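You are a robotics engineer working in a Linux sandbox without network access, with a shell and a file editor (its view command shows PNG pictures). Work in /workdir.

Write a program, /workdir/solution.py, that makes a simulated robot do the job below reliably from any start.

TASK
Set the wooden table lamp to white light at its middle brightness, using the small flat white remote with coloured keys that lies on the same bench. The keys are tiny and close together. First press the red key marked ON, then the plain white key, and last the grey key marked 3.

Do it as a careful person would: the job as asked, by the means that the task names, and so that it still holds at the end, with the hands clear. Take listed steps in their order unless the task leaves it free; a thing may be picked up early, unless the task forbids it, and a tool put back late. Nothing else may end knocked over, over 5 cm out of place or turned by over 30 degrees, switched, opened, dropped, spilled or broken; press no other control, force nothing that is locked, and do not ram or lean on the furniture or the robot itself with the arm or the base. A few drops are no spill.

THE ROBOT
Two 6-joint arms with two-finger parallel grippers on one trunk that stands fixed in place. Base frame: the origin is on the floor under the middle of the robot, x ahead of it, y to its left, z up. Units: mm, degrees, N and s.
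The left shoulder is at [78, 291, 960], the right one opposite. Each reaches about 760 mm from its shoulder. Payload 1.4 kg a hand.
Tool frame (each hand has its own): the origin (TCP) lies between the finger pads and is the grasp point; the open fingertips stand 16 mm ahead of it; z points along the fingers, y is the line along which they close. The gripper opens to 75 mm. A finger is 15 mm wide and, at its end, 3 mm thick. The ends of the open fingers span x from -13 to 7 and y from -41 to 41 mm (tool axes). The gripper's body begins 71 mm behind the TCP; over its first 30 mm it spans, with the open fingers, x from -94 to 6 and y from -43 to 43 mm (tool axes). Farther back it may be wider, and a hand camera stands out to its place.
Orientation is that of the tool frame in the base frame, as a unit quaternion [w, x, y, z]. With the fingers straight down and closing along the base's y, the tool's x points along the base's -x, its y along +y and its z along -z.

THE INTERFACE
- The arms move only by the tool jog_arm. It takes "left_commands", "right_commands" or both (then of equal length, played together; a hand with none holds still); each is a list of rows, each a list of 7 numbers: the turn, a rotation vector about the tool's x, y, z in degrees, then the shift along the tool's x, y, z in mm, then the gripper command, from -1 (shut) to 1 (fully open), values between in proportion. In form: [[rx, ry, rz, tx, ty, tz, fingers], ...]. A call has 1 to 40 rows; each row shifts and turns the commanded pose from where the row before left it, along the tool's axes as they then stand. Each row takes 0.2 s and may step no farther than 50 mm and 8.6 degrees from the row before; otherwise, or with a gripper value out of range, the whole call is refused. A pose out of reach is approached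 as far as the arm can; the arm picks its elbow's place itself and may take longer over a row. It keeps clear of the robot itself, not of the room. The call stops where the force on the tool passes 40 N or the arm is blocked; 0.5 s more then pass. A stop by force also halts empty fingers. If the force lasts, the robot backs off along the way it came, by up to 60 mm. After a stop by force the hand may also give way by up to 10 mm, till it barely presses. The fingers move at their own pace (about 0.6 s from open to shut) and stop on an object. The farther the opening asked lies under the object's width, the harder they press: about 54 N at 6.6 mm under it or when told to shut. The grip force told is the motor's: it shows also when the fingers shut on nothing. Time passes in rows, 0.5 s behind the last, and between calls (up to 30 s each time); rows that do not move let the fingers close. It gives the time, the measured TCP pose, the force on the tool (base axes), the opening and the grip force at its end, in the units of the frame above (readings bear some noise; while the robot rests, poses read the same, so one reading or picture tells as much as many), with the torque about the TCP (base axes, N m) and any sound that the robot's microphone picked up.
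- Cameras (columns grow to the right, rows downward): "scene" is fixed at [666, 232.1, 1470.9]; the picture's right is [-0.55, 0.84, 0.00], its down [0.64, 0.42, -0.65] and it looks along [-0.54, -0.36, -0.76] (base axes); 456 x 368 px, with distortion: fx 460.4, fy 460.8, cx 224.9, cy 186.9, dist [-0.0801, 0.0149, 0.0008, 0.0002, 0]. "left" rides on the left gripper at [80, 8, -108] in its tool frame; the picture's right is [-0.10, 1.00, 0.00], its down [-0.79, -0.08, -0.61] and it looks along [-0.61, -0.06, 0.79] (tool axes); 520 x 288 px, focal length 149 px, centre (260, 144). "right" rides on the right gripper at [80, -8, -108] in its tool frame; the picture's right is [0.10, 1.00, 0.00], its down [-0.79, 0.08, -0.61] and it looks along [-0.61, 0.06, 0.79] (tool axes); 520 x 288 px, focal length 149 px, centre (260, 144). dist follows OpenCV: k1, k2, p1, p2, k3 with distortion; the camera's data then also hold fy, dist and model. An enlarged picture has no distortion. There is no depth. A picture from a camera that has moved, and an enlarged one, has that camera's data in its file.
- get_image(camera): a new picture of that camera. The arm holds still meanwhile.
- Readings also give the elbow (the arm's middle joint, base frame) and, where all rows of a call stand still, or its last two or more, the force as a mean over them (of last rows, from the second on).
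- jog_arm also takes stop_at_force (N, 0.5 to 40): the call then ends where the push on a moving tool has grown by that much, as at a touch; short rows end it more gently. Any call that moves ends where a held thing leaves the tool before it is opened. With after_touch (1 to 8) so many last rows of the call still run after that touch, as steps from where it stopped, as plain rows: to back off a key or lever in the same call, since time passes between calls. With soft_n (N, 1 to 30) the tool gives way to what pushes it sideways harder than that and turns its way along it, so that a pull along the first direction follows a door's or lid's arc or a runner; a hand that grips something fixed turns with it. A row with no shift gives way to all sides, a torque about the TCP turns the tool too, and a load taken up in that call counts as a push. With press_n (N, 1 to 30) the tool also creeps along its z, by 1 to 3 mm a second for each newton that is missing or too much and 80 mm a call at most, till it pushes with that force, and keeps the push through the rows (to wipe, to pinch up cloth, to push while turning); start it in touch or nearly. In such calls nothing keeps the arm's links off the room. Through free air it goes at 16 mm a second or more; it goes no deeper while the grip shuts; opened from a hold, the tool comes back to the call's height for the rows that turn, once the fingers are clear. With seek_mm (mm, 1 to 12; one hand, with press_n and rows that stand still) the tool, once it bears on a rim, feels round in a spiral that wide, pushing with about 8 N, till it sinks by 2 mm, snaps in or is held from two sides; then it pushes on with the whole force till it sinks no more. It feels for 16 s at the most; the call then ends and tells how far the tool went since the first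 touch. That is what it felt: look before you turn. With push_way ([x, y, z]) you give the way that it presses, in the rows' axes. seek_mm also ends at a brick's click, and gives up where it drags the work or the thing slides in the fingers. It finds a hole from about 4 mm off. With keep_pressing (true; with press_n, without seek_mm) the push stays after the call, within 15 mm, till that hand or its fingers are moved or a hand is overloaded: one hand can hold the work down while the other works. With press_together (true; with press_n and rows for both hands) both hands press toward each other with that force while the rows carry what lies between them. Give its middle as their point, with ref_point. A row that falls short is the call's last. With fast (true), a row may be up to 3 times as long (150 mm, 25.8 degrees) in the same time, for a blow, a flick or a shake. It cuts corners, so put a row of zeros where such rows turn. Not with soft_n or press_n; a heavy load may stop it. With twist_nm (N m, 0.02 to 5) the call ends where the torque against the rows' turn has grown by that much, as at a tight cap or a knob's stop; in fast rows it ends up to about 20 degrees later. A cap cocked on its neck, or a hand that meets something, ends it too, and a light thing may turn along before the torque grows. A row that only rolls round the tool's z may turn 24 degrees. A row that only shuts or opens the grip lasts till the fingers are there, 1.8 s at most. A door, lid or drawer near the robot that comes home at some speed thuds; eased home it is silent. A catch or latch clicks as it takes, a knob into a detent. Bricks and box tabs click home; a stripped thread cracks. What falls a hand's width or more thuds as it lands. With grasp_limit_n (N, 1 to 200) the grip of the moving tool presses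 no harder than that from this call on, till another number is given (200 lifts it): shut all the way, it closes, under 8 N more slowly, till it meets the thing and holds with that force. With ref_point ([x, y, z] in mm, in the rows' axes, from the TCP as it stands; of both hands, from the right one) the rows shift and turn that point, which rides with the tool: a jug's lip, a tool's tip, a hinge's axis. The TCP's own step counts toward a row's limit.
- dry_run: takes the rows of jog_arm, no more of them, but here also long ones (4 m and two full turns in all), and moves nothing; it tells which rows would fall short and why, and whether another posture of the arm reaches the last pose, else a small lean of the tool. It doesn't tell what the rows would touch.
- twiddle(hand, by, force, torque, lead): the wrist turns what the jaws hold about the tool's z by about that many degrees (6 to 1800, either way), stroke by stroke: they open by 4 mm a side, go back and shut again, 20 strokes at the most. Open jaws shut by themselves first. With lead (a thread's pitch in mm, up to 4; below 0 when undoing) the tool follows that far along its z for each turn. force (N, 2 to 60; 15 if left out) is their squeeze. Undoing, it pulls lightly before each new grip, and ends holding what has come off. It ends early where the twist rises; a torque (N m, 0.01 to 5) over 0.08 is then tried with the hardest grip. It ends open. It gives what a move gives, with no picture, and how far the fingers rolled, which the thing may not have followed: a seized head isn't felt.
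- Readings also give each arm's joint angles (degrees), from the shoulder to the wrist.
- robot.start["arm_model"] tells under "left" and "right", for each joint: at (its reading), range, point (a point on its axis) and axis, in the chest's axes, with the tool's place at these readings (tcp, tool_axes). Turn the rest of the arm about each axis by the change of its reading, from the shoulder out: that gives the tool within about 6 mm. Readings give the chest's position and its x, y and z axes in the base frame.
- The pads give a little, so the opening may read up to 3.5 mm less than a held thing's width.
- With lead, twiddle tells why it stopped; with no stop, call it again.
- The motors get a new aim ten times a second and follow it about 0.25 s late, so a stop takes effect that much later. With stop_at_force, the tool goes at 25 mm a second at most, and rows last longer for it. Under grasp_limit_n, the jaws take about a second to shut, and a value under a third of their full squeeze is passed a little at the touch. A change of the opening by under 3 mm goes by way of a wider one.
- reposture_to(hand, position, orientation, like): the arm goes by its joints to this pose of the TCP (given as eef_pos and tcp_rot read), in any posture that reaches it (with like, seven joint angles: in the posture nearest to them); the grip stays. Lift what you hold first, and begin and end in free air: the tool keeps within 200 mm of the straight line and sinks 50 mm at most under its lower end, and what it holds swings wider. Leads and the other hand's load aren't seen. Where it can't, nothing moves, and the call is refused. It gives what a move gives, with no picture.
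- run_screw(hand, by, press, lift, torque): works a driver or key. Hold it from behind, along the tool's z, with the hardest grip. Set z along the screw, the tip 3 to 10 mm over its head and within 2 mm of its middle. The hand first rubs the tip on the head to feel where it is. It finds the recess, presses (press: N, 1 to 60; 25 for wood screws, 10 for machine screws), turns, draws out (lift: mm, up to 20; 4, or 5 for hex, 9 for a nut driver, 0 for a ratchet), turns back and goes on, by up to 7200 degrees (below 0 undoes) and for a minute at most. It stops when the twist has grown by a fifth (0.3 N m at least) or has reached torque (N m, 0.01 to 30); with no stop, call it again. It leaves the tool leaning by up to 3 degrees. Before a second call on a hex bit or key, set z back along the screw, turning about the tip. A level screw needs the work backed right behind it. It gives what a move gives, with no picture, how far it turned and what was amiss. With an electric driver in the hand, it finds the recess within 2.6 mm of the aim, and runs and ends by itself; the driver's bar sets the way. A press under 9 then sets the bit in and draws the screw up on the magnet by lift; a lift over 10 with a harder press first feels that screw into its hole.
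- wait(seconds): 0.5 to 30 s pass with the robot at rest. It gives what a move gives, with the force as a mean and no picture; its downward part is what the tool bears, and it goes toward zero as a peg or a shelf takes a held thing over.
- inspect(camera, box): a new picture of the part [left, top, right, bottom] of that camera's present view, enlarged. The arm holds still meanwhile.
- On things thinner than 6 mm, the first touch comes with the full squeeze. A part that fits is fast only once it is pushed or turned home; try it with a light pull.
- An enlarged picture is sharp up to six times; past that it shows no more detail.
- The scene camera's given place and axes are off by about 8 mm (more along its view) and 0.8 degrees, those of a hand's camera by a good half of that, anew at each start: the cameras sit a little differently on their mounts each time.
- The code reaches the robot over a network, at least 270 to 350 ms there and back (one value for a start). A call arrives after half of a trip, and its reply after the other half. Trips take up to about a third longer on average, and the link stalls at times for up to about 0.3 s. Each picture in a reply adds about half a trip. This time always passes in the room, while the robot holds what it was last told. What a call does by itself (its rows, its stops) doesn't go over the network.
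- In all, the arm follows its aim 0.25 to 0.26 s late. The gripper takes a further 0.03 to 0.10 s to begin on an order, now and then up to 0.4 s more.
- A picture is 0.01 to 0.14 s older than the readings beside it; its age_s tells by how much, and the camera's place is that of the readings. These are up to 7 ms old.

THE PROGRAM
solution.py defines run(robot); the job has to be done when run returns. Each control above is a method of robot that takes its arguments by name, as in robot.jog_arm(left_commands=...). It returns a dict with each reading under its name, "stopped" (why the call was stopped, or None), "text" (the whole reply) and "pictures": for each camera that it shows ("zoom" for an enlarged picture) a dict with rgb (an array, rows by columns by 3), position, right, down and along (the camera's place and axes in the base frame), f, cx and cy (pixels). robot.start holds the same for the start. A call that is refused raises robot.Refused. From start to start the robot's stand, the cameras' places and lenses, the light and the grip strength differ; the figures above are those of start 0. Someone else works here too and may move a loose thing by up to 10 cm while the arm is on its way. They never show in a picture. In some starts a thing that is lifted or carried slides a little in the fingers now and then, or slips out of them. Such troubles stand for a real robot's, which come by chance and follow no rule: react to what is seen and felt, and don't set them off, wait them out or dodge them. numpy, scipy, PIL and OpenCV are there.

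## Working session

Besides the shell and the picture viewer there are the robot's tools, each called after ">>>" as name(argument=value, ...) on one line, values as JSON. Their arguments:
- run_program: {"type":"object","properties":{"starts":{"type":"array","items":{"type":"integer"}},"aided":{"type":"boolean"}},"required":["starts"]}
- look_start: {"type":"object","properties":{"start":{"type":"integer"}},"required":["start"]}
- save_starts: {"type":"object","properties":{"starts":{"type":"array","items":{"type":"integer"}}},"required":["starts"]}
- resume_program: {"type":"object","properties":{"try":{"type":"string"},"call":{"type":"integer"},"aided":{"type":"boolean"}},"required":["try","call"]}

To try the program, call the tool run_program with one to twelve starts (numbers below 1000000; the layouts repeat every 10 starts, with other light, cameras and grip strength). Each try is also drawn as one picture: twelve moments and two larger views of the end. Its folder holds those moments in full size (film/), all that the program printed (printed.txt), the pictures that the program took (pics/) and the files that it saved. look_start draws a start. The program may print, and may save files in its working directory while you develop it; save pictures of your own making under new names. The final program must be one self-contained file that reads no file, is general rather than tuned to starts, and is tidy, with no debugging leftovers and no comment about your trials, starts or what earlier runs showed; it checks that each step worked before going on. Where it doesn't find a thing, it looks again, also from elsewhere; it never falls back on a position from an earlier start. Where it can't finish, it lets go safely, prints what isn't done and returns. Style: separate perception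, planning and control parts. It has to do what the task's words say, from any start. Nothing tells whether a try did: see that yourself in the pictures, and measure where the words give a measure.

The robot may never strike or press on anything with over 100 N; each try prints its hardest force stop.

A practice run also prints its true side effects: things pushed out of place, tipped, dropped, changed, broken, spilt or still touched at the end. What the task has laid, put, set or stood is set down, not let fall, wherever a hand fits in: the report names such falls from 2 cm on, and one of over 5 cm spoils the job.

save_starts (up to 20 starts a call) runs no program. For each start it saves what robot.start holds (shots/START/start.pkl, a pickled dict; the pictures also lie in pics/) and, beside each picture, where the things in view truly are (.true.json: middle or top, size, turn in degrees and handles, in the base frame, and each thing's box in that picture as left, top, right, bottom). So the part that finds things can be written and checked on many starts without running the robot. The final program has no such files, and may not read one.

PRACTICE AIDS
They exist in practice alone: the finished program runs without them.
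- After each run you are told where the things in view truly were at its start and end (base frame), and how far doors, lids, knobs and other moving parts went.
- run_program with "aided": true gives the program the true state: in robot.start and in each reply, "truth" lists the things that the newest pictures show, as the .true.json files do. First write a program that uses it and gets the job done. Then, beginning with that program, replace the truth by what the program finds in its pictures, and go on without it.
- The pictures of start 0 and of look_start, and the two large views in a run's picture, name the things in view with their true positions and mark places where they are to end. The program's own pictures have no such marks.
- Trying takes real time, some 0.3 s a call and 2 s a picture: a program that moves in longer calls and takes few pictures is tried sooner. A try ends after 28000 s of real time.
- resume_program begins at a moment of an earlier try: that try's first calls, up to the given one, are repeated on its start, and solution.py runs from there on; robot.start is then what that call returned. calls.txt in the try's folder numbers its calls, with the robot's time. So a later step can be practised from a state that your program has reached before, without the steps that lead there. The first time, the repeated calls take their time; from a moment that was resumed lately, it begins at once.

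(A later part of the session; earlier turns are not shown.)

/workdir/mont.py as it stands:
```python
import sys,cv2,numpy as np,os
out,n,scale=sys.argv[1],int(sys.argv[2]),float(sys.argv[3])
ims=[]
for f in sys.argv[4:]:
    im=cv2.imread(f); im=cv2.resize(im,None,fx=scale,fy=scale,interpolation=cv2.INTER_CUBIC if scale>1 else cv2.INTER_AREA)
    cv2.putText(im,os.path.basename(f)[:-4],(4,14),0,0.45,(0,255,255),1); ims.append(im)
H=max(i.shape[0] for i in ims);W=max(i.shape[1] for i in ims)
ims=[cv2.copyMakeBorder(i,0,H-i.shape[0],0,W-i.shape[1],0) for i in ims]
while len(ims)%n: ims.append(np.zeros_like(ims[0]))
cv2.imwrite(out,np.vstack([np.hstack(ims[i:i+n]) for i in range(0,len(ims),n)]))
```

```bash
cd /workdir && cat src/a_percep.py src/b_stereo.py; cat dev.py drag.py scen.txt summ.sh
```

```text
"""Sets the lamp to white light at middle brightness by pressing ON, white and 3 on its remote.

The remote is known by the pattern of its coloured keys. The arms' readings are too coarse for
keys this small, so a hand's camera measures both the keypad and the shut fingertips, and the
fingertips are steered by the difference. A press counts once the key has been heard to click
and the fingertips have been seen on it.
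"""
from itertools import cycle, islice, product

import cv2
import numpy as np
from scipy import ndimage
from scipy.optimize import least_squares
from scipy.spatial import cKDTree
from scipy.spatial.transform import Rotation

UP = np.array([0.0, 0.0, 1.0])


# ---------------------------------------------------------------------------------------------
# Perception: the remote
# ---------------------------------------------------------------------------------------------

# The remote's own frame: origin in the middle of the keypad at half the keys' height,
# x toward the row with ON, z out of its face.
KEY_NAMES = ["ON", "OFF", "+", "-",
             "2", "blue", "green", "red",
             "3", "purple", "teal", "orange",
             "4", "pink", "sky", "yellow",
             "5", "white", "lime", "coral"]
KEY_COLOURS = np.array([  # as a share of the white of the remote's face
    [.88, .20, .25], [.30, .30, .30], [.60, .60, .62], [.60, .60, .62],
    [.60, .60, .62], [.35, .43, .78], [.25, .70, .49], [.88, .15, .24],
    [.60, .60, .62], [.63, .39, .74], [.33, .83, .84], [.96, .37, .18],
    [.60, .60, .62], [.99, .40, .68], [.45, .75, 1.0], [1.0, .81, .13],
    [.60, .60, .62], [.98, .97, .95], [.64, .86, .26], [.99, .59, .43]])
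ROW_PITCH, COLUMN_PITCH = 14.7, 13.0
KEY_RADIUS = 4.5
KEY_TOP = 1.0
KEY_PLACES = np.array([[(2 - row) * ROW_PITCH, (column - 1.5) * COLUMN_PITCH, 0.0]
                       for row in range(5) for column in range(4)])
SEQUENCE = [KEY_NAMES.index(name) for name in ("ON", "white", "3")]


def turn_between(a, b):
    """The least rotation that takes direction a to direction b."""
    return Rotation.align_vectors([b], [a])[0].as_matrix()


def chroma(rgb):
    """Colour without brightness, as a complex number whose angle is the hue."""
    return rgb @ np.exp(2j * np.pi / 3 * np.arange(3)).astype(np.complex64)


KEY_CHROMA = chroma(KEY_COLOURS)
COLOURED = np.flatnonzero(np.abs(KEY_CHROMA) > 0.2)
HUE_TOLERANCE = np.radians(25)


class View:
    """A picture with its camera. Camera axes: right, down, along."""

    def __init__(self, picture):
        self.rgb = np.asarray(picture["rgb"], np.float32)
        self.position = np.asarray(picture["position"], float)
        axes = np.column_stack([picture["right"], picture["down"], picture["along"]])
        self.axes = Rotation.from_matrix(axes).as_matrix()
        self.f = float(picture["f"])
        self.centre = np.array([picture["cx"], picture["cy"]], float)
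        self.size = np.array(self.rgb.shape[1::-1])

    def pixels(self, points):
        """Where points, given in the camera's axes, show in the picture."""
        return self.centre + self.f * points[..., :2] / np.maximum(points[..., 2:], 1e-6)

    def rays(self, pixels):
        flat = (np.asarray(pixels, float) - self.centre) / self.f
        return np.concatenate([flat, np.ones_like(flat[..., :1])], axis=-1)

    def from_base(self, points):
        return (points - self.position) @ self.axes

    def to_base(self, points):
        return points @ self.axes.T + self.position

    def box_round(self, points, margin):
        """The part of the picture that holds these points (camera's axes) and a margin in pixels."""
        pixels = self.pixels(points)
        low = np.clip(pixels.min(axis=0) - margin, 0, self.size - 48)
        high = np.clip(pixels.max(axis=0) + margin, low + 48, self.size)
        return [int(value) for value in (*low, *high)]

    def sample(self, points):
        """The colours at a grid of points in the camera's axes; black outside the picture."""
        return cv2.remap(self.rgb, self.pixels(points).astype(np.float32), None, cv2.INTER_LINEAR)


def colour_spots(view, sigma, most=40):
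    """Pixels and chroma of the spots of about that size that differ most in colour from their surround."""
    log = np.log(view.rgb + 40.0)
    contrast = cv2.GaussianBlur(log, (0, 0), 0.7 * sigma) - cv2.GaussianBlur(log, (0, 0), 1.3 * sigma)
    strength = np.where(contrast.min(axis=2) < 0, np.abs(chroma(contrast)) - 0.5 * contrast.min(axis=2), 0)
    strength[contrast.sum(axis=2) > 0] = 0
    peak = (strength == ndimage.maximum_filter(strength, int(2.5 * sigma) | 1)) & (strength > 0.02)
    rows, columns = np.nonzero(peak)
    smooth = cv2.GaussianBlur(view.rgb, (0, 0), 0.3 * sigma)
    reach = int(4 * sigma) | 1
    white = cv2.dilate(smooth, np.ones((reach, reach), np.uint8))[rows, columns] + 1
    hue = chroma(smooth[rows, columns] / white)
    rank = np.abs(hue) * strength[rows, columns] * white.min(axis=1) ** 2
    best = [i for i in np.argsort(-rank) if abs(hue[i]) > 0.07][:most]
    return np.column_stack([columns, rows])[best].astype(float), hue[best]


def match_keypad(view, sigma):
    """The largest set of spots of that size that lie, by place and hue, like the coloured keys: {key: pixel}."""
    spots, hues = colour_spots(view, sigma)
    rays = view.rays(spots) @ view.axes.T
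    below = rays[:, 2] < -0.1
    rays, spots, hues = rays[below], spots[below], hues[below]
    if len(spots) < 5:
        return {}
    ground = (rays[:, 0] + 1j * rays[:, 1]) / -rays[:, 2]
    model = KEY_PLACES[COLOURED, 0] + 1j * KEY_PLACES[COLOURED, 1]
    design = np.column_stack([model.real, model.imag, np.ones(len(model))])
    alike = np.abs(np.angle(hues[None] / KEY_CHROMA[COLOURED, None])) < HUE_TOLERANCE
    neighbours = np.argwhere(np.triu(np.abs(model[:, None] - model) < 1.1 * ROW_PITCH, 1))
    apart = np.linalg.norm(spots[:, None] - spots, axis=2)
    adjacent = (apart > 2.5 * sigma) & (apart < 7 * sigma)

    def pair_up(expected, scale):
        miss = np.where(alike, np.abs(expected[:, None] - ground), np.inf)
        keys = np.flatnonzero(miss.min(axis=1) < 0.9 * KEY_RADIUS * scale)
        return keys, miss.argmin(axis=1)[keys]

    best = {}
    for a, b in neighbours:
        for i in np.flatnonzero(alike[a]):
            for j in np.flatnonzero(alike[b] & adjacent[i]):
                scale = (ground[j] - ground[i]) / (model[b] - model[a])
                keys, found = pair_up(ground[i] + scale * (model - model[a]), abs(scale))
                for _ in range(2):
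                    if len(keys) >= 4:
                        affine = np.linalg.lstsq(design[keys], ground[found], rcond=None)[0]
                        keys, found = pair_up(design @ affine, 0.7 * abs(scale))
                if len(set(found)) == len(keys) > len(best):
                    best = dict(zip(COLOURED[keys], spots[found]))
    return best


class Sighting:
    """The remote's pose in the axes of the camera that saw it."""

    def __init__(self, view, key_pixels):
        self.view = view
        self.keys = np.array(list(key_pixels))
        self.key_pixels = np.array(list(key_pixels.values()))
        places = KEY_PLACES[self.keys]
        rays = view.rays(self.key_pixels) @ view.axes.T
        scale, middle = np.polyfit(places[:, 0] + 1j * places[:, 1], (rays[:, 0] + 1j * rays[:, 1]) / -rays[:, 2], 1)
        level = view.axes.T @ Rotation.from_rotvec(np.angle(scale) * UP).as_matrix()
        origin = view.axes.T @ np.array([middle.real, middle.imag, -1.0]) / abs(scale)
        mm_per_pixel = origin[2] / view.f
        spread = np.hypot(0.3, np.where(np.isin(self.keys, COLOURED), 0.05, 0.15) / mm_per_pixel)

        def pose(x):
            return level @ Rotation.from_rotvec(x[:3]).as_matrix(), x[3:]

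        def misses(x):
            axes, origin = pose(x)
            return view.pixels(places @ axes.T + origin) - self.key_pixels

        def cost(x):
            return np.r_[(misses(x) / spread[:, None]).ravel(), x[:2] / np.radians(4)]

        fit = least_squares(cost, np.r_[0, 0, 0, origin], loss="soft_l1", f_scale=2.0, x_scale="jac")
        self.axes, self.origin = pose(fit.x)
        self.error = np.median(np.linalg.norm(misses(fit.x), axis=1)) * mm_per_pixel
        # The remote lies level, so any tilt that it seems to have is the error of the camera's read pose.
        self.levelling = turn_between(view.axes @ self.axes[:, 2], UP)
        self.level_axes = self.levelling @ view.axes @ self.axes

    def in_camera(self, points):
        return points @ self.axes.T + self.origin

    def in_remote(self, points):
        return (points - self.origin) @ self.axes

    def in_base(self, points):
        return self.view.to_base(self.in_camera(points))


PATCH = np.stack(np.meshgrid(np.linspace(-7.5, 7.5, 91), np.linspace(-7.5, 7.5, 91), [0.0]), axis=-1)[:, :, 0]
PATCH_RADIUS = np.linalg.norm(PATCH, axis=-1)
PATCH_RING = np.abs(PATCH_RADIUS - 6.9) < 0.3


def key_patch(sighting, key):
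    """The key seen from straight above, as a share of the white round it; None where it is hidden."""
    patch = sighting.view.sample(sighting.in_camera(PATCH + KEY_PLACES[key]))
    ring = patch[PATCH_RING]
    white = np.percentile(ring, 70, axis=0)
    if white.min() < 40 or np.percentile(ring.sum(axis=1), 5) < 0.42 * white.sum():
        return None
    return patch / white


def key_middle(sighting, key):
    """The pixel at the middle of a key's outline; None where the key doesn't show whole."""
    patch = key_patch(sighting, key)
    if patch is None or KEY_NAMES[key] == "white":
        return None
    if key in COLOURED:
        shade = np.sqrt(np.maximum(patch.max(axis=2), 0.3))
        signal = (chroma(patch) / KEY_CHROMA[key]).real / shade
    else:
        signal = (1 - patch.mean(axis=2)) / (1 - KEY_COLOURS[key].mean())
    level = np.percentile(signal[PATCH_RADIUS < 0.9 * KEY_RADIUS], 65)
    if level < 0.2:
        return None
    mask = ((signal > 0.5 * level) & (PATCH_RADIUS < 6.9)).astype(np.uint8)
    outline = cv2.convexHull(max(cv2.findContours(mask, cv2.RETR_EXTERNAL, cv2.CHAIN_APPROX_NONE)[0],
                                 key=cv2.contourArea))
    inside = cv2.fillConvexPoly(np.zeros_like(mask), outline, 1) > 0
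    if not 0.7 < inside.sum() / (PATCH_RADIUS < KEY_RADIUS).sum() < 1.7:
        return None
    hue = chroma(patch[inside].mean(axis=0))
    if (abs(np.angle(hue / KEY_CHROMA[key])) > HUE_TOLERANCE) if key in COLOURED else (abs(hue) > 0.15):
        return None
    return sighting.view.pixels(sighting.in_camera(KEY_PLACES[key] + PATCH[inside].mean(axis=0)))


def spot_remote(view):
    """Rough sightings of what may be the remote, the likeliest first."""
    matches = [match_keypad(view, sigma) for sigma in 1.1 * 1.45 ** np.arange(9)]
    sightings = [Sighting(view, match) for match in matches if len(match) >= 5]
    return sorted((s for s in sightings if s.error < 2.0), key=lambda s: s.error - len(s.keys))


def refine(sighting, fewest_keys=6):
    """The exact sighting for a rough one; None where the keys aren't there."""
    for _ in range(3):
        middles = {key: key_middle(sighting, key) for key in range(len(KEY_NAMES))}
        middles = {key: pixel for key, pixel in middles.items() if pixel is not None}
        if len(middles) < fewest_keys or np.isin(list(middles), COLOURED).sum() <= fewest_keys / 2:
            return None
        sighting = Sighting(sighting.view, middles)
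    return sighting if sighting.error < 0.6 else None


def measure_remote(view, expected=None):
    """An exact sighting of the remote, or None. expected: where its keys last were, in the base frame."""
    if expected is not None:
        pixels = view.pixels(view.from_base(expected))
        sighting = refine(Sighting(view, dict(enumerate(pixels))), fewest_keys=4)
        if sighting:
            return sighting
    return next(filter(None, map(refine, spot_remote(view))), None)


# ---------------------------------------------------------------------------------------------
# Perception: the things round the remote
# ---------------------------------------------------------------------------------------------

def own_hand(mount):
    """The pixels of a hand camera that its shut gripper may cover. mount: its View in the tool frame."""
    half = [(7, 28), (30, -45), (30, -57), (44, -57), (44, -110)]
    outline = np.array([(TIP[0], side * y, z) for side in (1, -1) for y, z in half[::side]])
    mask = np.zeros(mount.size[::-1], np.uint8)
    cv2.fillPoly(mask, [mount.pixels(mount.from_base(outline)).astype(np.int32)], 1)
    return cv2.dilate(mask, np.ones((7, 7), np.uint8)) > 0


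def surroundings(shots, hidden):
    """Points on the things round the remote, in its frame, by plane-sweep stereo.

    shots: pairs of a whole picture and a sighting from the same place. hidden: pixels to leave out.
    """
    def mean(image):
        return cv2.GaussianBlur(image, (0, 0), 2.2)

    def texture(view):
        grey = np.sqrt(view.rgb.mean(axis=2) + 10)
        return cv2.GaussianBlur(grey, (0, 0), 0.7) - cv2.GaussianBlur(grey, (0, 0), 2.5)

    (view, sighting), others = shots[0], shots[1:]
    rays = view.rays(np.stack(np.meshgrid(*map(np.arange, view.size)), axis=-1)).astype(np.float32)
    depths = 1 / np.linspace(1 / 90, 1 / 3000, 110)
    reference = texture(view)
    energy = mean(reference ** 2)
    likeness = np.zeros((len(depths), *reference.shape), np.float32)
    witnesses = np.zeros_like(likeness)
    for other, other_sighting in others:
        layers = np.dstack([texture(other), ~hidden]).astype(np.float32)
        origin = other_sighting.in_camera(sighting.in_remote(np.zeros(3))).astype(np.float32)
        turned = rays @ (sighting.axes @ other_sighting.axes.T).astype(np.float32)
        for i, depth in enumerate(depths):
            pixels = other.pixels(origin + float(depth) * turned).astype(np.float32)
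            warped, shows = cv2.split(cv2.remap(layers, pixels, None, cv2.INTER_LINEAR))
            likeness[i] += shows * 2 * mean(warped * reference) / (energy + mean(warped ** 2) + 1e-3)
            witnesses[i] += shows
    likeness /= np.maximum(witnesses, 2)
    best = likeness.argmax(axis=0)
    peak = likeness.max(axis=0)
    likeness[np.abs(np.arange(len(depths))[:, None, None] - best) < 6] = -1
    sure = (peak > 0.75) & (1 - peak < 0.6 * (1 - likeness.max(axis=0))) & ~hidden & (best > 0)
    layer = cv2.filterSpeckles(np.where(sure, best, -9).astype(np.int16), -9, 60, 1)[0]
    return sighting.in_remote(rays[layer > 0] * depths[layer[layer > 0], None])


def map_obstacles(shots, mount, cell=5.0):
    """A search tree of the cells, in the base frame, that are filled by things standing higher than the remote."""
    hidden = own_hand(mount)
    points = np.vstack([surroundings(shots[i:] + shots[:i], hidden) for i in range(1, len(shots), 3)])
    cells, counts = np.unique(np.round(points[points[:, 2] > 15] / cell), axis=0, return_counts=True)
    sighting = shots[-1][1]
    return cKDTree(cell * cells[counts >= 3] @ sighting.level_axes.T + sighting.in_base(np.zeros(3)))

# ---- development wrapper ----
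import sys,time; sys.path.insert(0,'/workdir')
from devlib import Log
np.set_printoptions(precision=1,suppress=True,linewidth=200)
_f=open('dbg.txt','w')
def D(*a): print(*a,file=_f,flush=True)
_off=Presser.offset
def _offset(P,key):
    off=_off(P,key);a=P.arm;s=P.sighting;r=a.robot.log[-1][2]
    now={t['name'][12:]:t['now'] for t in r.get('truth',[]) if abs(t.get('now',0))>0.01}
    D(len(a.robot.log)-1,KEY_NAMES[key],'off',off,'dq',(a.joints-a.aim)[[0,1,3,4,5,6]],'key',P.keys[key],len(s.keys),round(s.error,2),np.degrees(Rotation.from_matrix(s.view.axes@s.axes).as_rotvec()),sum(str(l[2].get('heard')).count('click') for l in a.robot.log),now or '')
    return off
Presser.offset=_offset
_push=Presser.push
def _p(P,h,o): D('PUSH',round(h,1),o); _push(P,h,o)
Presser.push=_p
_cs=choose_stance
FORCE=None
def choose_stance(K,keys,obs):
    t=time.process_time();s=_cs(K,keys,obs) if FORCE is None else Stance(FORCE,keys,obs)
    D('STANCE',obs.n,keys.mean(0),s and (s.lean,round(s.hand_room,2),round(s.slack(K,obs),2)),round(time.process_time()-t,1));return s
_lf=locate_fingertip
def locate_fingertip(a,b):
    r=_lf(a,b);D('TIP',r);return r
_run=run
def run(robot):
    robot=Log(robot)
    try: _run(robot)
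    finally: robot.save()

# ---- practice harness: the robot itself drags the remote behind the program's back ----
import pickle,copy
SCEN=eval(open('/workdir/scen.txt').read())
_run2=run
def run(robot):
    st=min(range(20),key=lambda i:np.abs(np.subtract(pickle.load(open(f'/workdir/shots/{i}/start.pkl','rb'))['left_eef_pos'],robot.start['left_eef_pos'])).sum())
    when,shifts,grab,noscene=SCEN[st];done=[]
    def drag(P):
        done.append(1);a=P.arm;home=(a.kinematics.tip(a.aim),a.kinematics.pose(a.aim)[1]);Q=copy.copy(P);k=KEY_NAMES.index(grab)
        D('DRAG')
        if when=='enter': _enter(Q)
        Q.hover(k);Q.push(_settle(Q,k),2.5);Q.offset(k)
        for sh in shifts: a.play(a.kinematics.line(a.aim,a.kinematics.tip(a.aim)+np.r_[sh,0],a.kinematics.pose(a.aim)[1],3.0))
        Q.lift();a.clicked=False;a.move(*home);D('DRAGGED')
    _enter,_settle,_scan=Presser.enter,Presser.settle,Search.scan
    def enter(P):
        if when=='enter' and not done: drag(P)
        _enter(P)
    def settle(P,key):
        if when==KEY_NAMES[key] and not done: drag(P)
        return _settle(P,key)
    Presser.enter,Presser.settle=enter,settle
    if noscene: Search.scan=lambda S,c: [] if c=='scene' else _scan(S,c)
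    _run2(robot)
{10:('enter',[(-8,-45)],'teal',0),11:('white',[(0,-15),(55,0)],'purple',0),12:('enter',[(-25,-10),(0,-80)],'teal',0),13:('3',[(0,-15),(85,0)],'purple',1)}
for d in "$@"; do echo "== $d $(tr '\n' ' ' < $d/printed.txt | cut -c1-400)"; grep -h -E 'STANCE|TIP' $d/dbg.txt | sed 's/np.float64//g' | tr '\n' ' '; echo; grep -h -A1 PUSH $d/dbg.txt | grep -v '^--' | paste - - | sed -E 's/ key \[[^]]*\]//; s/ +/ /g' | cut -c1-120; done
```

```bash
cd /workdir && cat runs/011_start12/printed.txt; sed -E 's/ +/ /g' runs/011_start12/dbg.txt | cut -c1-170 | head -150
```

```text
Setback: the remote has moved.
Setback: the right arm was stopped (stopped in row 3 (right hand): the arm was blocked (hand on something outside); the commanded pose is now the measured one).
Pressed ON.
Pressed white.
Pressed 3.
STANCE 4163 [469. 23.7 824. ] ((25, 12, -15), np.float64(1.0), np.float64(1.0)) 0.5
TIP [ 0.5 -16.6 149.5]
DRAG
35 teal off [-4.2 3.4 50.8] dq [ 0.5 -0.9 1.3 -0.7 0.5 0.5] key [471.5 27.1 825.8] 19 0.05 [ 2.5 1.1 -0.8] 0 
37 teal off [ 2.9 4.4 52.8] dq [ 0.4 -0.4 0.2 0.5 0.2 0.4] key [471.9 27.3 826.1] 19 0.05 [ 2.6 1. -0.7] 0 
39 teal off [ 5.9 4.8 44.8] dq [ 0.3 -0.7 0.1 0.1 0.2 0.3] key [471.8 27. 826. ] 19 0.06 [ 2.6 1. -0.8] 0 
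41 teal off [ 5.1 4.1 36. ] dq [ 0.3 -0.9 0.1 -0. 0.2 0.3] key [472.1 26.7 825.9] 19 0.06 [ 2.5 1. -0.8] 0 
43 teal off [ 3.2 2.5 23.8] dq [ 0.3 -1. 0.2 -0.2 0.2 0.3] key [472.2 25.9 825.8] 19 0.05 [ 2.5 1. -0.8] 0 
45 teal off [ 1.7 0.4 12.3] dq [ 0.2 -0.6 0.2 -0. 0. 0.4] key [471.9 25.9 826.2] 18 0.06 [ 2.5 1.1 -0.9] 0 
47 teal off [ 2.4 1. 10.2] dq [ 0.3 -0.8 0.2 -0.2 0.1 0.3] key [471.9 26. 825.7] 17 0.08 [ 2.5 1.1 -0.8] 0 
49 teal off [ 0.7 -0.4 4.2] dq [ 0.2 -0.4 -0. 0.2 0.1 0.3] key [472.2 25.8 826. ] 16 0.07 [ 2.4 1. -0.9] 0 
51 teal off [ 0.8 -0.4 4.1] dq [ 0.2 -0.6 -0. 0.3 0.1 0.3] key [472.2 25.8 825.9] 16 0.07 [ 2.4 1. -0.9] 0 
53 teal off [ 0.9 -0.3 3.5] dq [ 0.2 -0.6 -0. 0.3 0.1 0.4] key [471.9 26.5 825.8] 16 0.07 [ 2.4 1.1 -0.8] 0 
55 teal off [ 0.4 -0.8 0.8] dq [ 0.2 -0.5 -0.1 0.4 0.1 -0. ] key [471.8 26.5 825.8] 14 0.07 [ 2.4 1.1 -0.8] 0 {'teal key': 0.2}
PUSH 0.8 2.5
57 teal off [ 0.3 -0.8 -0.5] dq [ 0.2 -3. -0.6 0.8 0.1 -0. ] key [471.7 26.7 824.2] 14 0.1 [ 2.4 1.2 -0.8] 1 {'teal key': 1.2}
DRAGGED
STANCE 4273 [451.3 -47.2 824. ] ((25, 36, -60), np.float64(0.61), np.float64(0.61)) 0.7
TIP [ 0.5 -16.6 149.7]
104 ON off [-3.9 0.7 49.6] dq [ 0.2 -0.7 1. -0.7 0.5 0.2] key [489.3 -54. 825.1] 19 0.05 [ 3. 0.6 32.7] 3 
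106 ON off [ 3.4 3.9 54.4] dq [ 0.2 -0.3 0.2 0.6 0.3 -0. ] key [489.6 -53.8 825.6] 19 0.05 [ 3. 0.6 32.7] 3 
108 ON off [ 5.7 3.8 52.9] dq [ 0.1 -1.4 0.3 0.7 0.3 -0.2] key [489.5 -53.8 825.2] 19 0.06 [ 3. 0.6 32.8] 3 
110 ON off [10.7 7.6 47.9] dq [ 0.2 -1.3 0. -0.7 0.2 -0.1] key [489.6 -54.2 825.3] 19 0.05 [ 3. 0.6 32.8] 3 
112 ON off [12.4 10.8 44.4] dq [ 0.4 -1.9 -0.2 -2.7 0. 0.3] key [489.5 -54.7 824.5] 19 0.06 [ 2.9 0.7 32.8] 3 
114 ON off [12.4 10.8 44.3] dq [ 0.5 -1.8 -0.4 -4.1 -0.1 0.2] key [489.4 -55.2 824.2] 19 0.05 [ 2.8 0.8 32.8] 3 
116 ON off [12.3 10.8 44.2] dq [ 0.7 -1.5 -1.2 -4.7 0. 0.5] key [488.9 -55.4 824.3] 19 0.04 [ 2.8 0.9 32.7] 3 
118 ON off [12.2 10.9 44.3] dq [ 0.6 -1.5 -1.3 -6.2 -0.8 0.4] key [488.9 -55.8 824.2] 19 0.04 [ 2.7 0.9 32.7] 3 
120 ON off [12.1 10.8 44.4] dq [ 0.9 -1.5 -1.5 -7.4 -0.8 0.9] key [488.6 -56.4 823.8] 19 0.06 [ 2.6 1. 32.8] 3 
122 ON off [12. 10.9 44.5] dq [ 1. -1.6 -1.5 -8.8 -1.1 1. ] key [487.8 -57. 823.2] 19 0.05 [ 2.5 1.2 32.8] 3 
124 ON off [11.9 10.9 44.5] dq [ 1. -1.6 -1.7 -10.1 -1.6 1. ] key [487.3 -57.5 823. ] 19 0.05 [ 2.5 1.3 32.7] 3 
126 ON off [11. 10.3 44.6] dq [ 1.2 -1.6 -2. -11. -1.8 0.9] key [487.4 -57.8 822.7] 19 0.05 [ 2.4 1.4 32.7] 3 
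128 ON off [10.6 9.8 44.6] dq [ 1.3 -1.6 -2.1 -11.8 -1.9 1.3] key [487. -58.1 822.4] 19 0.05 [ 2.4 1.4 32.7] 3 
130 ON off [ 9.4 8.7 44.6] dq [ 1.5 -1.7 -2.2 -12.4 -2. 1.3] key [486.9 -58.3 822.3] 19 0.04 [ 2.4 1.5 32.7] 3 
STANCE 4948 [451.6 -46.1 824.7] ((30, 36, -60), np.float64(0.47), np.float64(0.47)) 0.7
TIP [ 0.5 -16.6 149.4]
175 ON off [-7.8 -5.7 44.4] dq [ 0.1 -0.2 0.1 2.1 1.1 0. ] key [489.4 -54.4 825.2] 19 0.04 [ 2.9 0.6 32.6] 3 
177 ON off [ 3.1 2.3 53.3] dq [ 0.1 -0.2 -0.1 2.4 0.9 -0.2] key [489.4 -53.6 825.7] 19 0.03 [ 2.9 0.6 32.8] 3 
179 ON off [ 4.9 3.5 45.1] dq [ 0.1 -0.3 -0.1 2.3 0.9 -0.2] key [489.6 -53.6 825.6] 19 0.05 [ 2.9 0.5 32.8] 3 
181 ON off [ 5.1 4.2 39.1] dq [ 0.1 -0.9 0. 2.1 0.8 -0.2] key [489.8 -54.5 825.2] 19 0.05 [ 2.9 0.6 32.7] 3 
183 ON off [ 3.1 2.2 24.3] dq [ 0. -0.5 0.1 2.2 0.7 -0.4] key [489.8 -54.9 825.2] 19 0.06 [ 2.8 0.5 32.7] 3 
185 ON off [ 3.7 2.2 18.8] dq [ 0. -0.7 0.1 1.9 0.6 -0.4] key [490.2 -55.3 825.2] 19 0.05 [ 2.8 0.5 32.7] 3 
187 ON off [ 3.6 2.1 14.1] dq [-0.1 -0.8 0.1 1.7 0.6 -0.5] key [490.1 -55.3 825. ] 16 0.03 [ 2.7 0.7 32.6] 3 
189 ON off [2.9 2.1 8. ] dq [-0.1 -0.6 0.1 1.3 0.4 -0.4] key [490.2 -55.8 824.9] 13 0.04 [ 2.7 0.6 32.6] 3 
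191 ON off [1.6 0.9 4.3] dq [ 0.1 -0.6 0.1 1.2 0.6 -0.3] key [490. -55.4 824.8] 14 0.05 [ 2.7 0.6 32.6] 3 
193 ON off [1.3 0.3 2.7] dq [-0. -0.7 0.2 1.2 0.5 -0.5] key [490.1 -55.6 825. ] 13 0.02 [ 2.6 0.6 32.5] 3 
PUSH 2.7 2.0
195 ON off [ 1.8 1.5 -0.2] dq [ 0.1 -2.4 0. 0.4 0.6 -0.2] key [492.1 -54.9 824. ] 8 0.08 [ 2.5 0.6 33.1] 4 {'on key': 1.2}
198 white off [-1.2 -7.2 43. ] dq [-0.1 1. -1.2 2.8 0.6 -0.3] key [433. -72.4 825.4] 19 0.03 [ 2.7 0.7 33. ] 4 
200 white off [ 2. -0.2 48.1] dq [ 0. 0.8 -1. 3.8 0.8 -0. ] key [433.3 -72.2 825.4] 19 0.03 [ 2.8 0.7 33. ] 4 
202 white off [ 7.6 6.2 53.6] dq [ 0.1 0.8 -0.9 3.2 0.8 0.1] key [433.2 -72.1 825.4] 19 0.03 [ 2.8 0.7 33.1] 4 
204 white off [ 6. 4.9 41. ] dq [ 0.1 -0.1 -0.7 2.8 1. 0.1] key [433.5 -72.7 825. ] 19 0.03 [ 2.8 0.7 33.1] 4 
206 white off [ 3.2 2.8 28.5] dq [ 0.1 -0.3 -0.6 3.1 1. -0.2] key [434.1 -74. 824.9] 19 0.04 [ 2.8 0.7 32.9] 4 
208 white off [ 2.9 2.5 20.7] dq [ 0.3 -0.5 -0.3 2.6 1. -0.1] key [433.9 -73.8 824.7] 19 0.04 [ 2.7 0.7 32.9] 4 
210 white off [ 1.8 1.5 14.1] dq [ 0.1 -0.6 -0.1 2.7 1. -0.2] key [434.2 -74.6 824.7] 19 0.02 [ 2.7 0.8 32.8] 4 
212 white off [1.9 1.7 8.8] dq [ 0.1 -0.6 -0.1 2.6 0.9 -0.1] key [434.2 -74.7 824.7] 15 0.03 [ 2.7 0.8 32.7] 4 
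214 white off [1.1 1.2 6. ] dq [ 0.2 -0.5 -0.1 2.6 0.9 -0.2] key [434.2 -74.7 824.7] 11 0.02 [ 2.7 0.8 32.7] 4 
216 white off [0.9 0.9 5.2] dq [ 0.1 -0.7 -0.1 2.6 0.9 -0.2] key [434.3 -74.8 824.7] 12 0.02 [ 2.7 0.8 32.7] 4 
218 white off [0.6 0.8 3.8] dq [ 0.1 -0.7 -0.1 2.5 0.9 -0.2] key [434.3 -75. 824.4] 11 0.01 [ 2.7 0.8 32.7] 4 
220 white off [0.1 0.3 1.5] dq [ 0.2 -0.6 -0.1 2.6 0.9 -0.2] key [434.5 -75. 824.6] 7 0.02 [ 2.7 0.8 32.7] 4 
PUSH 1.5 2.0
222 white off [ 0.3 0.2 -0.3] dq [ 0.1 -1.9 -0.4 0.7 1.3 -0. ] key [440.2 -72.4 823.8] 7 0.02 [ 2.7 0.9 32.5] 5 {'white key': 1.2}
225 3 off [-7.7 -6.7 45.2] dq [ 0.1 -0.4 -0. 2.4 1.1 -0.1] key [472.2 -66.4 824.9] 19 0.03 [ 2.8 0.6 32.6] 5 
227 3 off [ 2.9 1.5 54. ] dq [ 0. -0.2 -0.4 3.4 0.8 -0.4] key [472.4 -65.4 825.5] 19 0.03 [ 2.8 0.5 32.8] 5 
229 3 off [ 6.5 3.9 47.7] dq [ 0. -0.5 -0.4 2.9 0.8 -0.4] key [472.1 -65.2 825.3] 19 0.02 [ 2.8 0.5 32.9] 5 
231 3 off [ 5.6 3.2 35.4] dq [ 0.1 -0.3 -0.2 2.5 0.8 -0.4] key [471.8 -65. 825.7] 19 0.03 [ 2.7 0.5 32.9] 5 
233 3 off [ 4.9 2.7 26.8] dq [ 0. -0.6 -0.1 2.3 0.8 -0.4] key [472.4 -66. 824.8] 19 0.03 [ 2.7 0.6 32.8] 5 
235 3 off [ 2.9 1.4 17.1] dq [-0. -0.8 -0. 2.3 0.8 -0.4] key [472.4 -66.1 824.8] 18 0.03 [ 2.7 0.6 32.8] 5 
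237 3 off [ 2.4 0.8 11.7] dq [-0. -0.7 -0. 2.5 0.8 -0.4] key [472.4 -66.5 825. ] 17 0.03 [ 2.7 0.7 32.7] 5 
239 3 off [1.7 0.3 7.4] dq [-0.1 -0.8 -0. 2.5 0.8 -0.4] key [472. -65.8 825.2] 17 0.03 [ 2.7 0.6 32.8] 5 
241 3 off [ 0.9 -0. 5.5] dq [-0.1 -0.7 -0. 2.6 0.8 -0.4] key [472.8 -66.3 824.9] 17 0.04 [ 2.7 0.6 32.8] 5 
243 3 off [ 1. -0.3 3.9] dq [-0. -0.8 -0. 2.7 0.8 -0.4] key [472. -65.8 825. ] 13 0.02 [ 2.6 0.7 32.8] 5 
245 3 off [ 0.9 -0.2 3.5] dq [-0.1 -0.9 -0. 2.8 0.8 -0.4] key [471.9 -65.7 824.9] 15 0.02 [ 2.7 0.6 32.9] 5 
247 3 off [ 0.8 -0.3 1.8] dq [-0.2 -0.8 0.1 2.6 0.8 -0.4] key [472. -66.1 825.1] 12 0.02 [ 2.7 0.7 32.8] 5 
PUSH 1.8 2.0
249 3 off [ 1.4 -0. -0.3] dq [-0.3 -2.1 0.1 0.4 1. -0.4] key [476.6 -63.9 824. ] 10 0.01 [ 2.6 0.8 33.5] 6 {'level three key': 1.2}
```

```bash
cd /workdir && ls runs/011_start12 runs/011_start12/film; python3 - <<'E'
import json,glob
for f in glob.glob('shots/12/**/*scene*.true.json',recursive=True):
    d=json.load(open(f))
    for t in (d if isinstance(d,list) else d.get('things',d)):
        if 'key' not in t['name']: print(t)
E
cat t15.py; sed -n 100,135p runs/011_start12/calls.txt | cut -c1-100
```

```text
runs/011_start12:
calls.txt
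dbg.txt
film
film.png
log.pkl
pics
printed.txt
solution.py

runs/011_start12/film:
00_0s.png
01_18s.png
02_43s.png
03_68s.png
04_87s.png
05_112s.png
06_133s.png
07_172s.png
08_204s.png
09_261s.png
10_306s.png
11_363s.png
{'name': 'table number one stand', 'centre': [526.0, 106.0, 931.0], 'size': [84.0, 166.0, 77.0], 'yaw': 81.0, 'tilt': 0, 'foot_top_z': [893.0, 970.0], 'box': [282, 236, 372, 340]}
{'name': 'lamp remote', 'centre': [460.0, 20.0, 823.0], 'size': [60.0, 100.0, 7.0], 'yaw': -90.0, 'tilt': 0, 'foot_top_z': [820.0, 827.0], 'box': [218, 263, 270, 323]}
from t6 import *
exec(open('src/d_plan.py').read())
out=[]
for d in sys.argv[1:]:
    log=pickle.load(open(d+'/log.pkl','rb')); rb=Rb();rb.start=log[0][2]
    G=[(i,k['camera']) for i,(n,k,r) in enumerate(log) if n=='get_image' and k['camera']!='scene'][-6:];A=Arm(rb,G[0][1])
    shots=[(View(log[i][2]['pictures'][c]),measure_remote(View(log[i+1][2]['pictures']['zoom'])) or measure_remote(View(log[i+2][2]['pictures']['zoom']))) for i,c in G]
    hid=own_hand(A.mount);P=np.vstack([surroundings(shots[i:]+shots[:i],hid) for i in (1,4)])
    print(d,len(P),np.ptp([s.in_base(KEY_PLACES) for _,s in shots],axis=0).max(0).round(1),[len(s.keys) for _,s in shots])
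    out.append(np.vstack([top(P),*[cv2.resize(shots[j][0].rgb[:,:,::-1].astype('u1'),(440,244)) for j in (1,4)]]))
cv2.imwrite('mine/a.png',np.hstack(out))
100 159.4 s jog_arm
101 162.4 s jog_arm
102 162.8 s inspect
103 165.6 s jog_arm
104 166.0 s inspect
105 168.3 s jog_arm
106 168.7 s inspect
107 170.4 s jog_arm
108 170.8 s inspect
109 172.5 s jog_arm
110 172.9 s inspect
111 174.6 s jog_arm
112 174.9 s inspect
113 176.9 s jog_arm
114 177.2 s inspect
115 179.2 s jog_arm
116 179.5 s inspect
117 181.4 s jog_arm
118 181.8 s inspect
119 183.8 s jog_arm
120 184.2 s inspect
121 186.1 s jog_arm
122 186.5 s inspect
123 188.4 s jog_arm
124 188.7 s inspect
125 190.7 s jog_arm
126 191.0 s inspect
127 192.7 s jog_arm
128 193.1 s inspect
129 194.8 s jog_arm
130 195.2 s inspect
131 197.4 s jog_arm
132 200.2 s jog_arm
133 204.3 s jog_arm
134 205.6 s jog_arm
135 209.3 s jog_arm
```

```bash
cd /workdir && python3 t15.py runs/011_start12; python3 mont.py mine/b.png 2 1 runs/011_start12/film/07_172s.png runs/011_start12/film/10_306s.png; python3 -c "
from PIL import Image
print(Image.open('/workdir/mine/b.png').size)"
```

```text
runs/011_start12 125049 [7.1 8.1 5.5] [19, 19, 19, 19, 19, 19]
(1280, 400)
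```

View /workdir/mine/b.png

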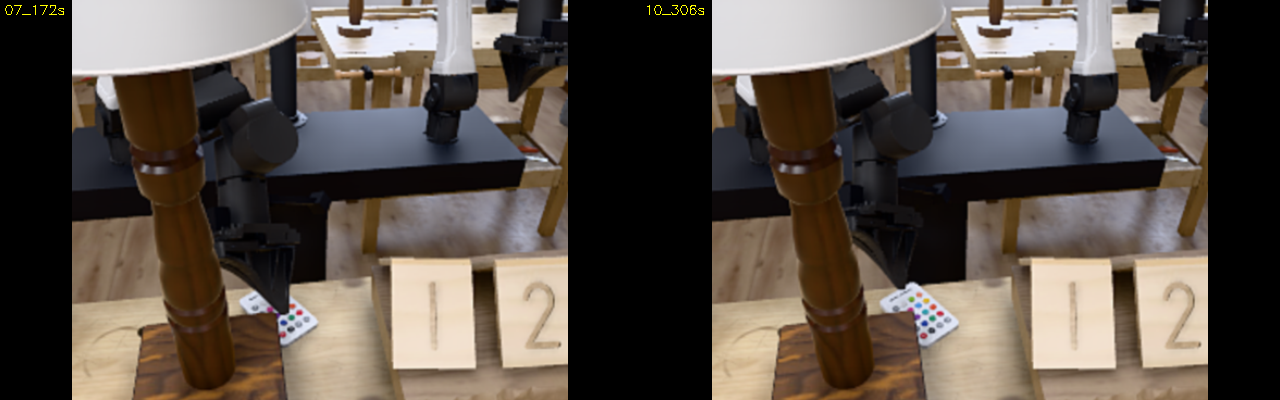

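View /workdir/mine/a.png

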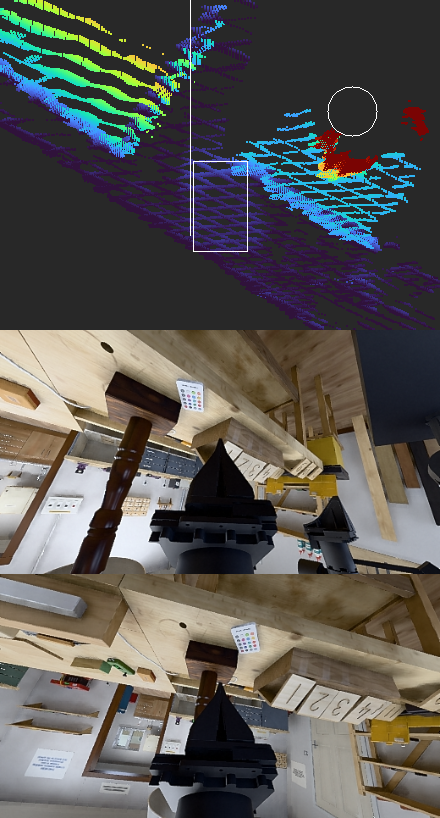

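```bash
cd /workdir && cat > t20.py <<'E'
import glob,re,sys,numpy as np
np.set_printoptions(precision=1,suppress=True,linewidth=200)
for d in sys.argv[1:]:
    G=[];lag0=None;last=None;n=[];lat=[]
    for l in open(d+'/dbg.txt'):
        m=re.match(r'(\d+) (\S+) off \[([^]]*)\] dq \[([^]]*)\]',l)
        if not m:
            lag0=None; skip=l.startswith('PUSH'); continue
        if skip: skip=False; continue
        off=np.array(m[3].split(),float);dq=np.array(m[4].split(),float)
        if lag0 is None: lag0=dq;n.append(0)
        n[-1]+=1
        if n[-1]>2: lat.append(np.hypot(*off[:2]))
        G.append(dq-lag0)
    print(d,np.abs(G).max(0),n,round(max(lat),1))
E
python3 t20.py $(ls -d runs/009_* runs/010_* runs/011_*)
```

```text
runs/009_start100 [0.5 1.7 0.6 1.  0.6 0.4] [10, 9, 8] 7.4
runs/009_start101 [0.5 2.1 1.5 1.1 0.6 0.6] [9, 11, 8] 6.5
runs/009_start107 [0.5 1.4 0.8 0.9 0.4 0.3] [9, 11, 10] 9.3
runs/010_start111 [0.4 2.1 1.2 1.1 0.4 0.3] [11, 10, 11] 6.7
runs/010_start112 [0.2 1.5 2.1 1.5 0.3 0.3] [10, 9, 9] 6.4
runs/010_start113 [0.4 1.6 0.6 0.8 0.6 0.5] [11, 10, 9] 7.9
runs/010_start114 [0.3 1.9 1.6 1.  0.4 0.3] [12, 9, 10] 6.6
runs/010_start117 [0.4 2.1 1.2 1.5 0.5 0.5] [11, 8, 10] 6.6
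runs/010_start119 [0.8 2.1 1.2 1.1 0.4 0.6] [10, 10, 10] 8.9
runs/011_start10 [0.5 1.5 0.8 1.2 0.4 0.4] [11, 9, 9, 10] 8.5
runs/011_start11 [0.4 1.1 1.2 1.5 0.5 0.2] [9, 9, 10, 11] 7.1
runs/011_start12 [ 1.3  1.7  3.2 11.7  2.5  1.1] [11, 14, 10, 12, 12] 16.4
runs/011_start13 [0.4 1.5 1.2 1.  0.4 0.4] [10, 10, 10, 7] 8.6
```

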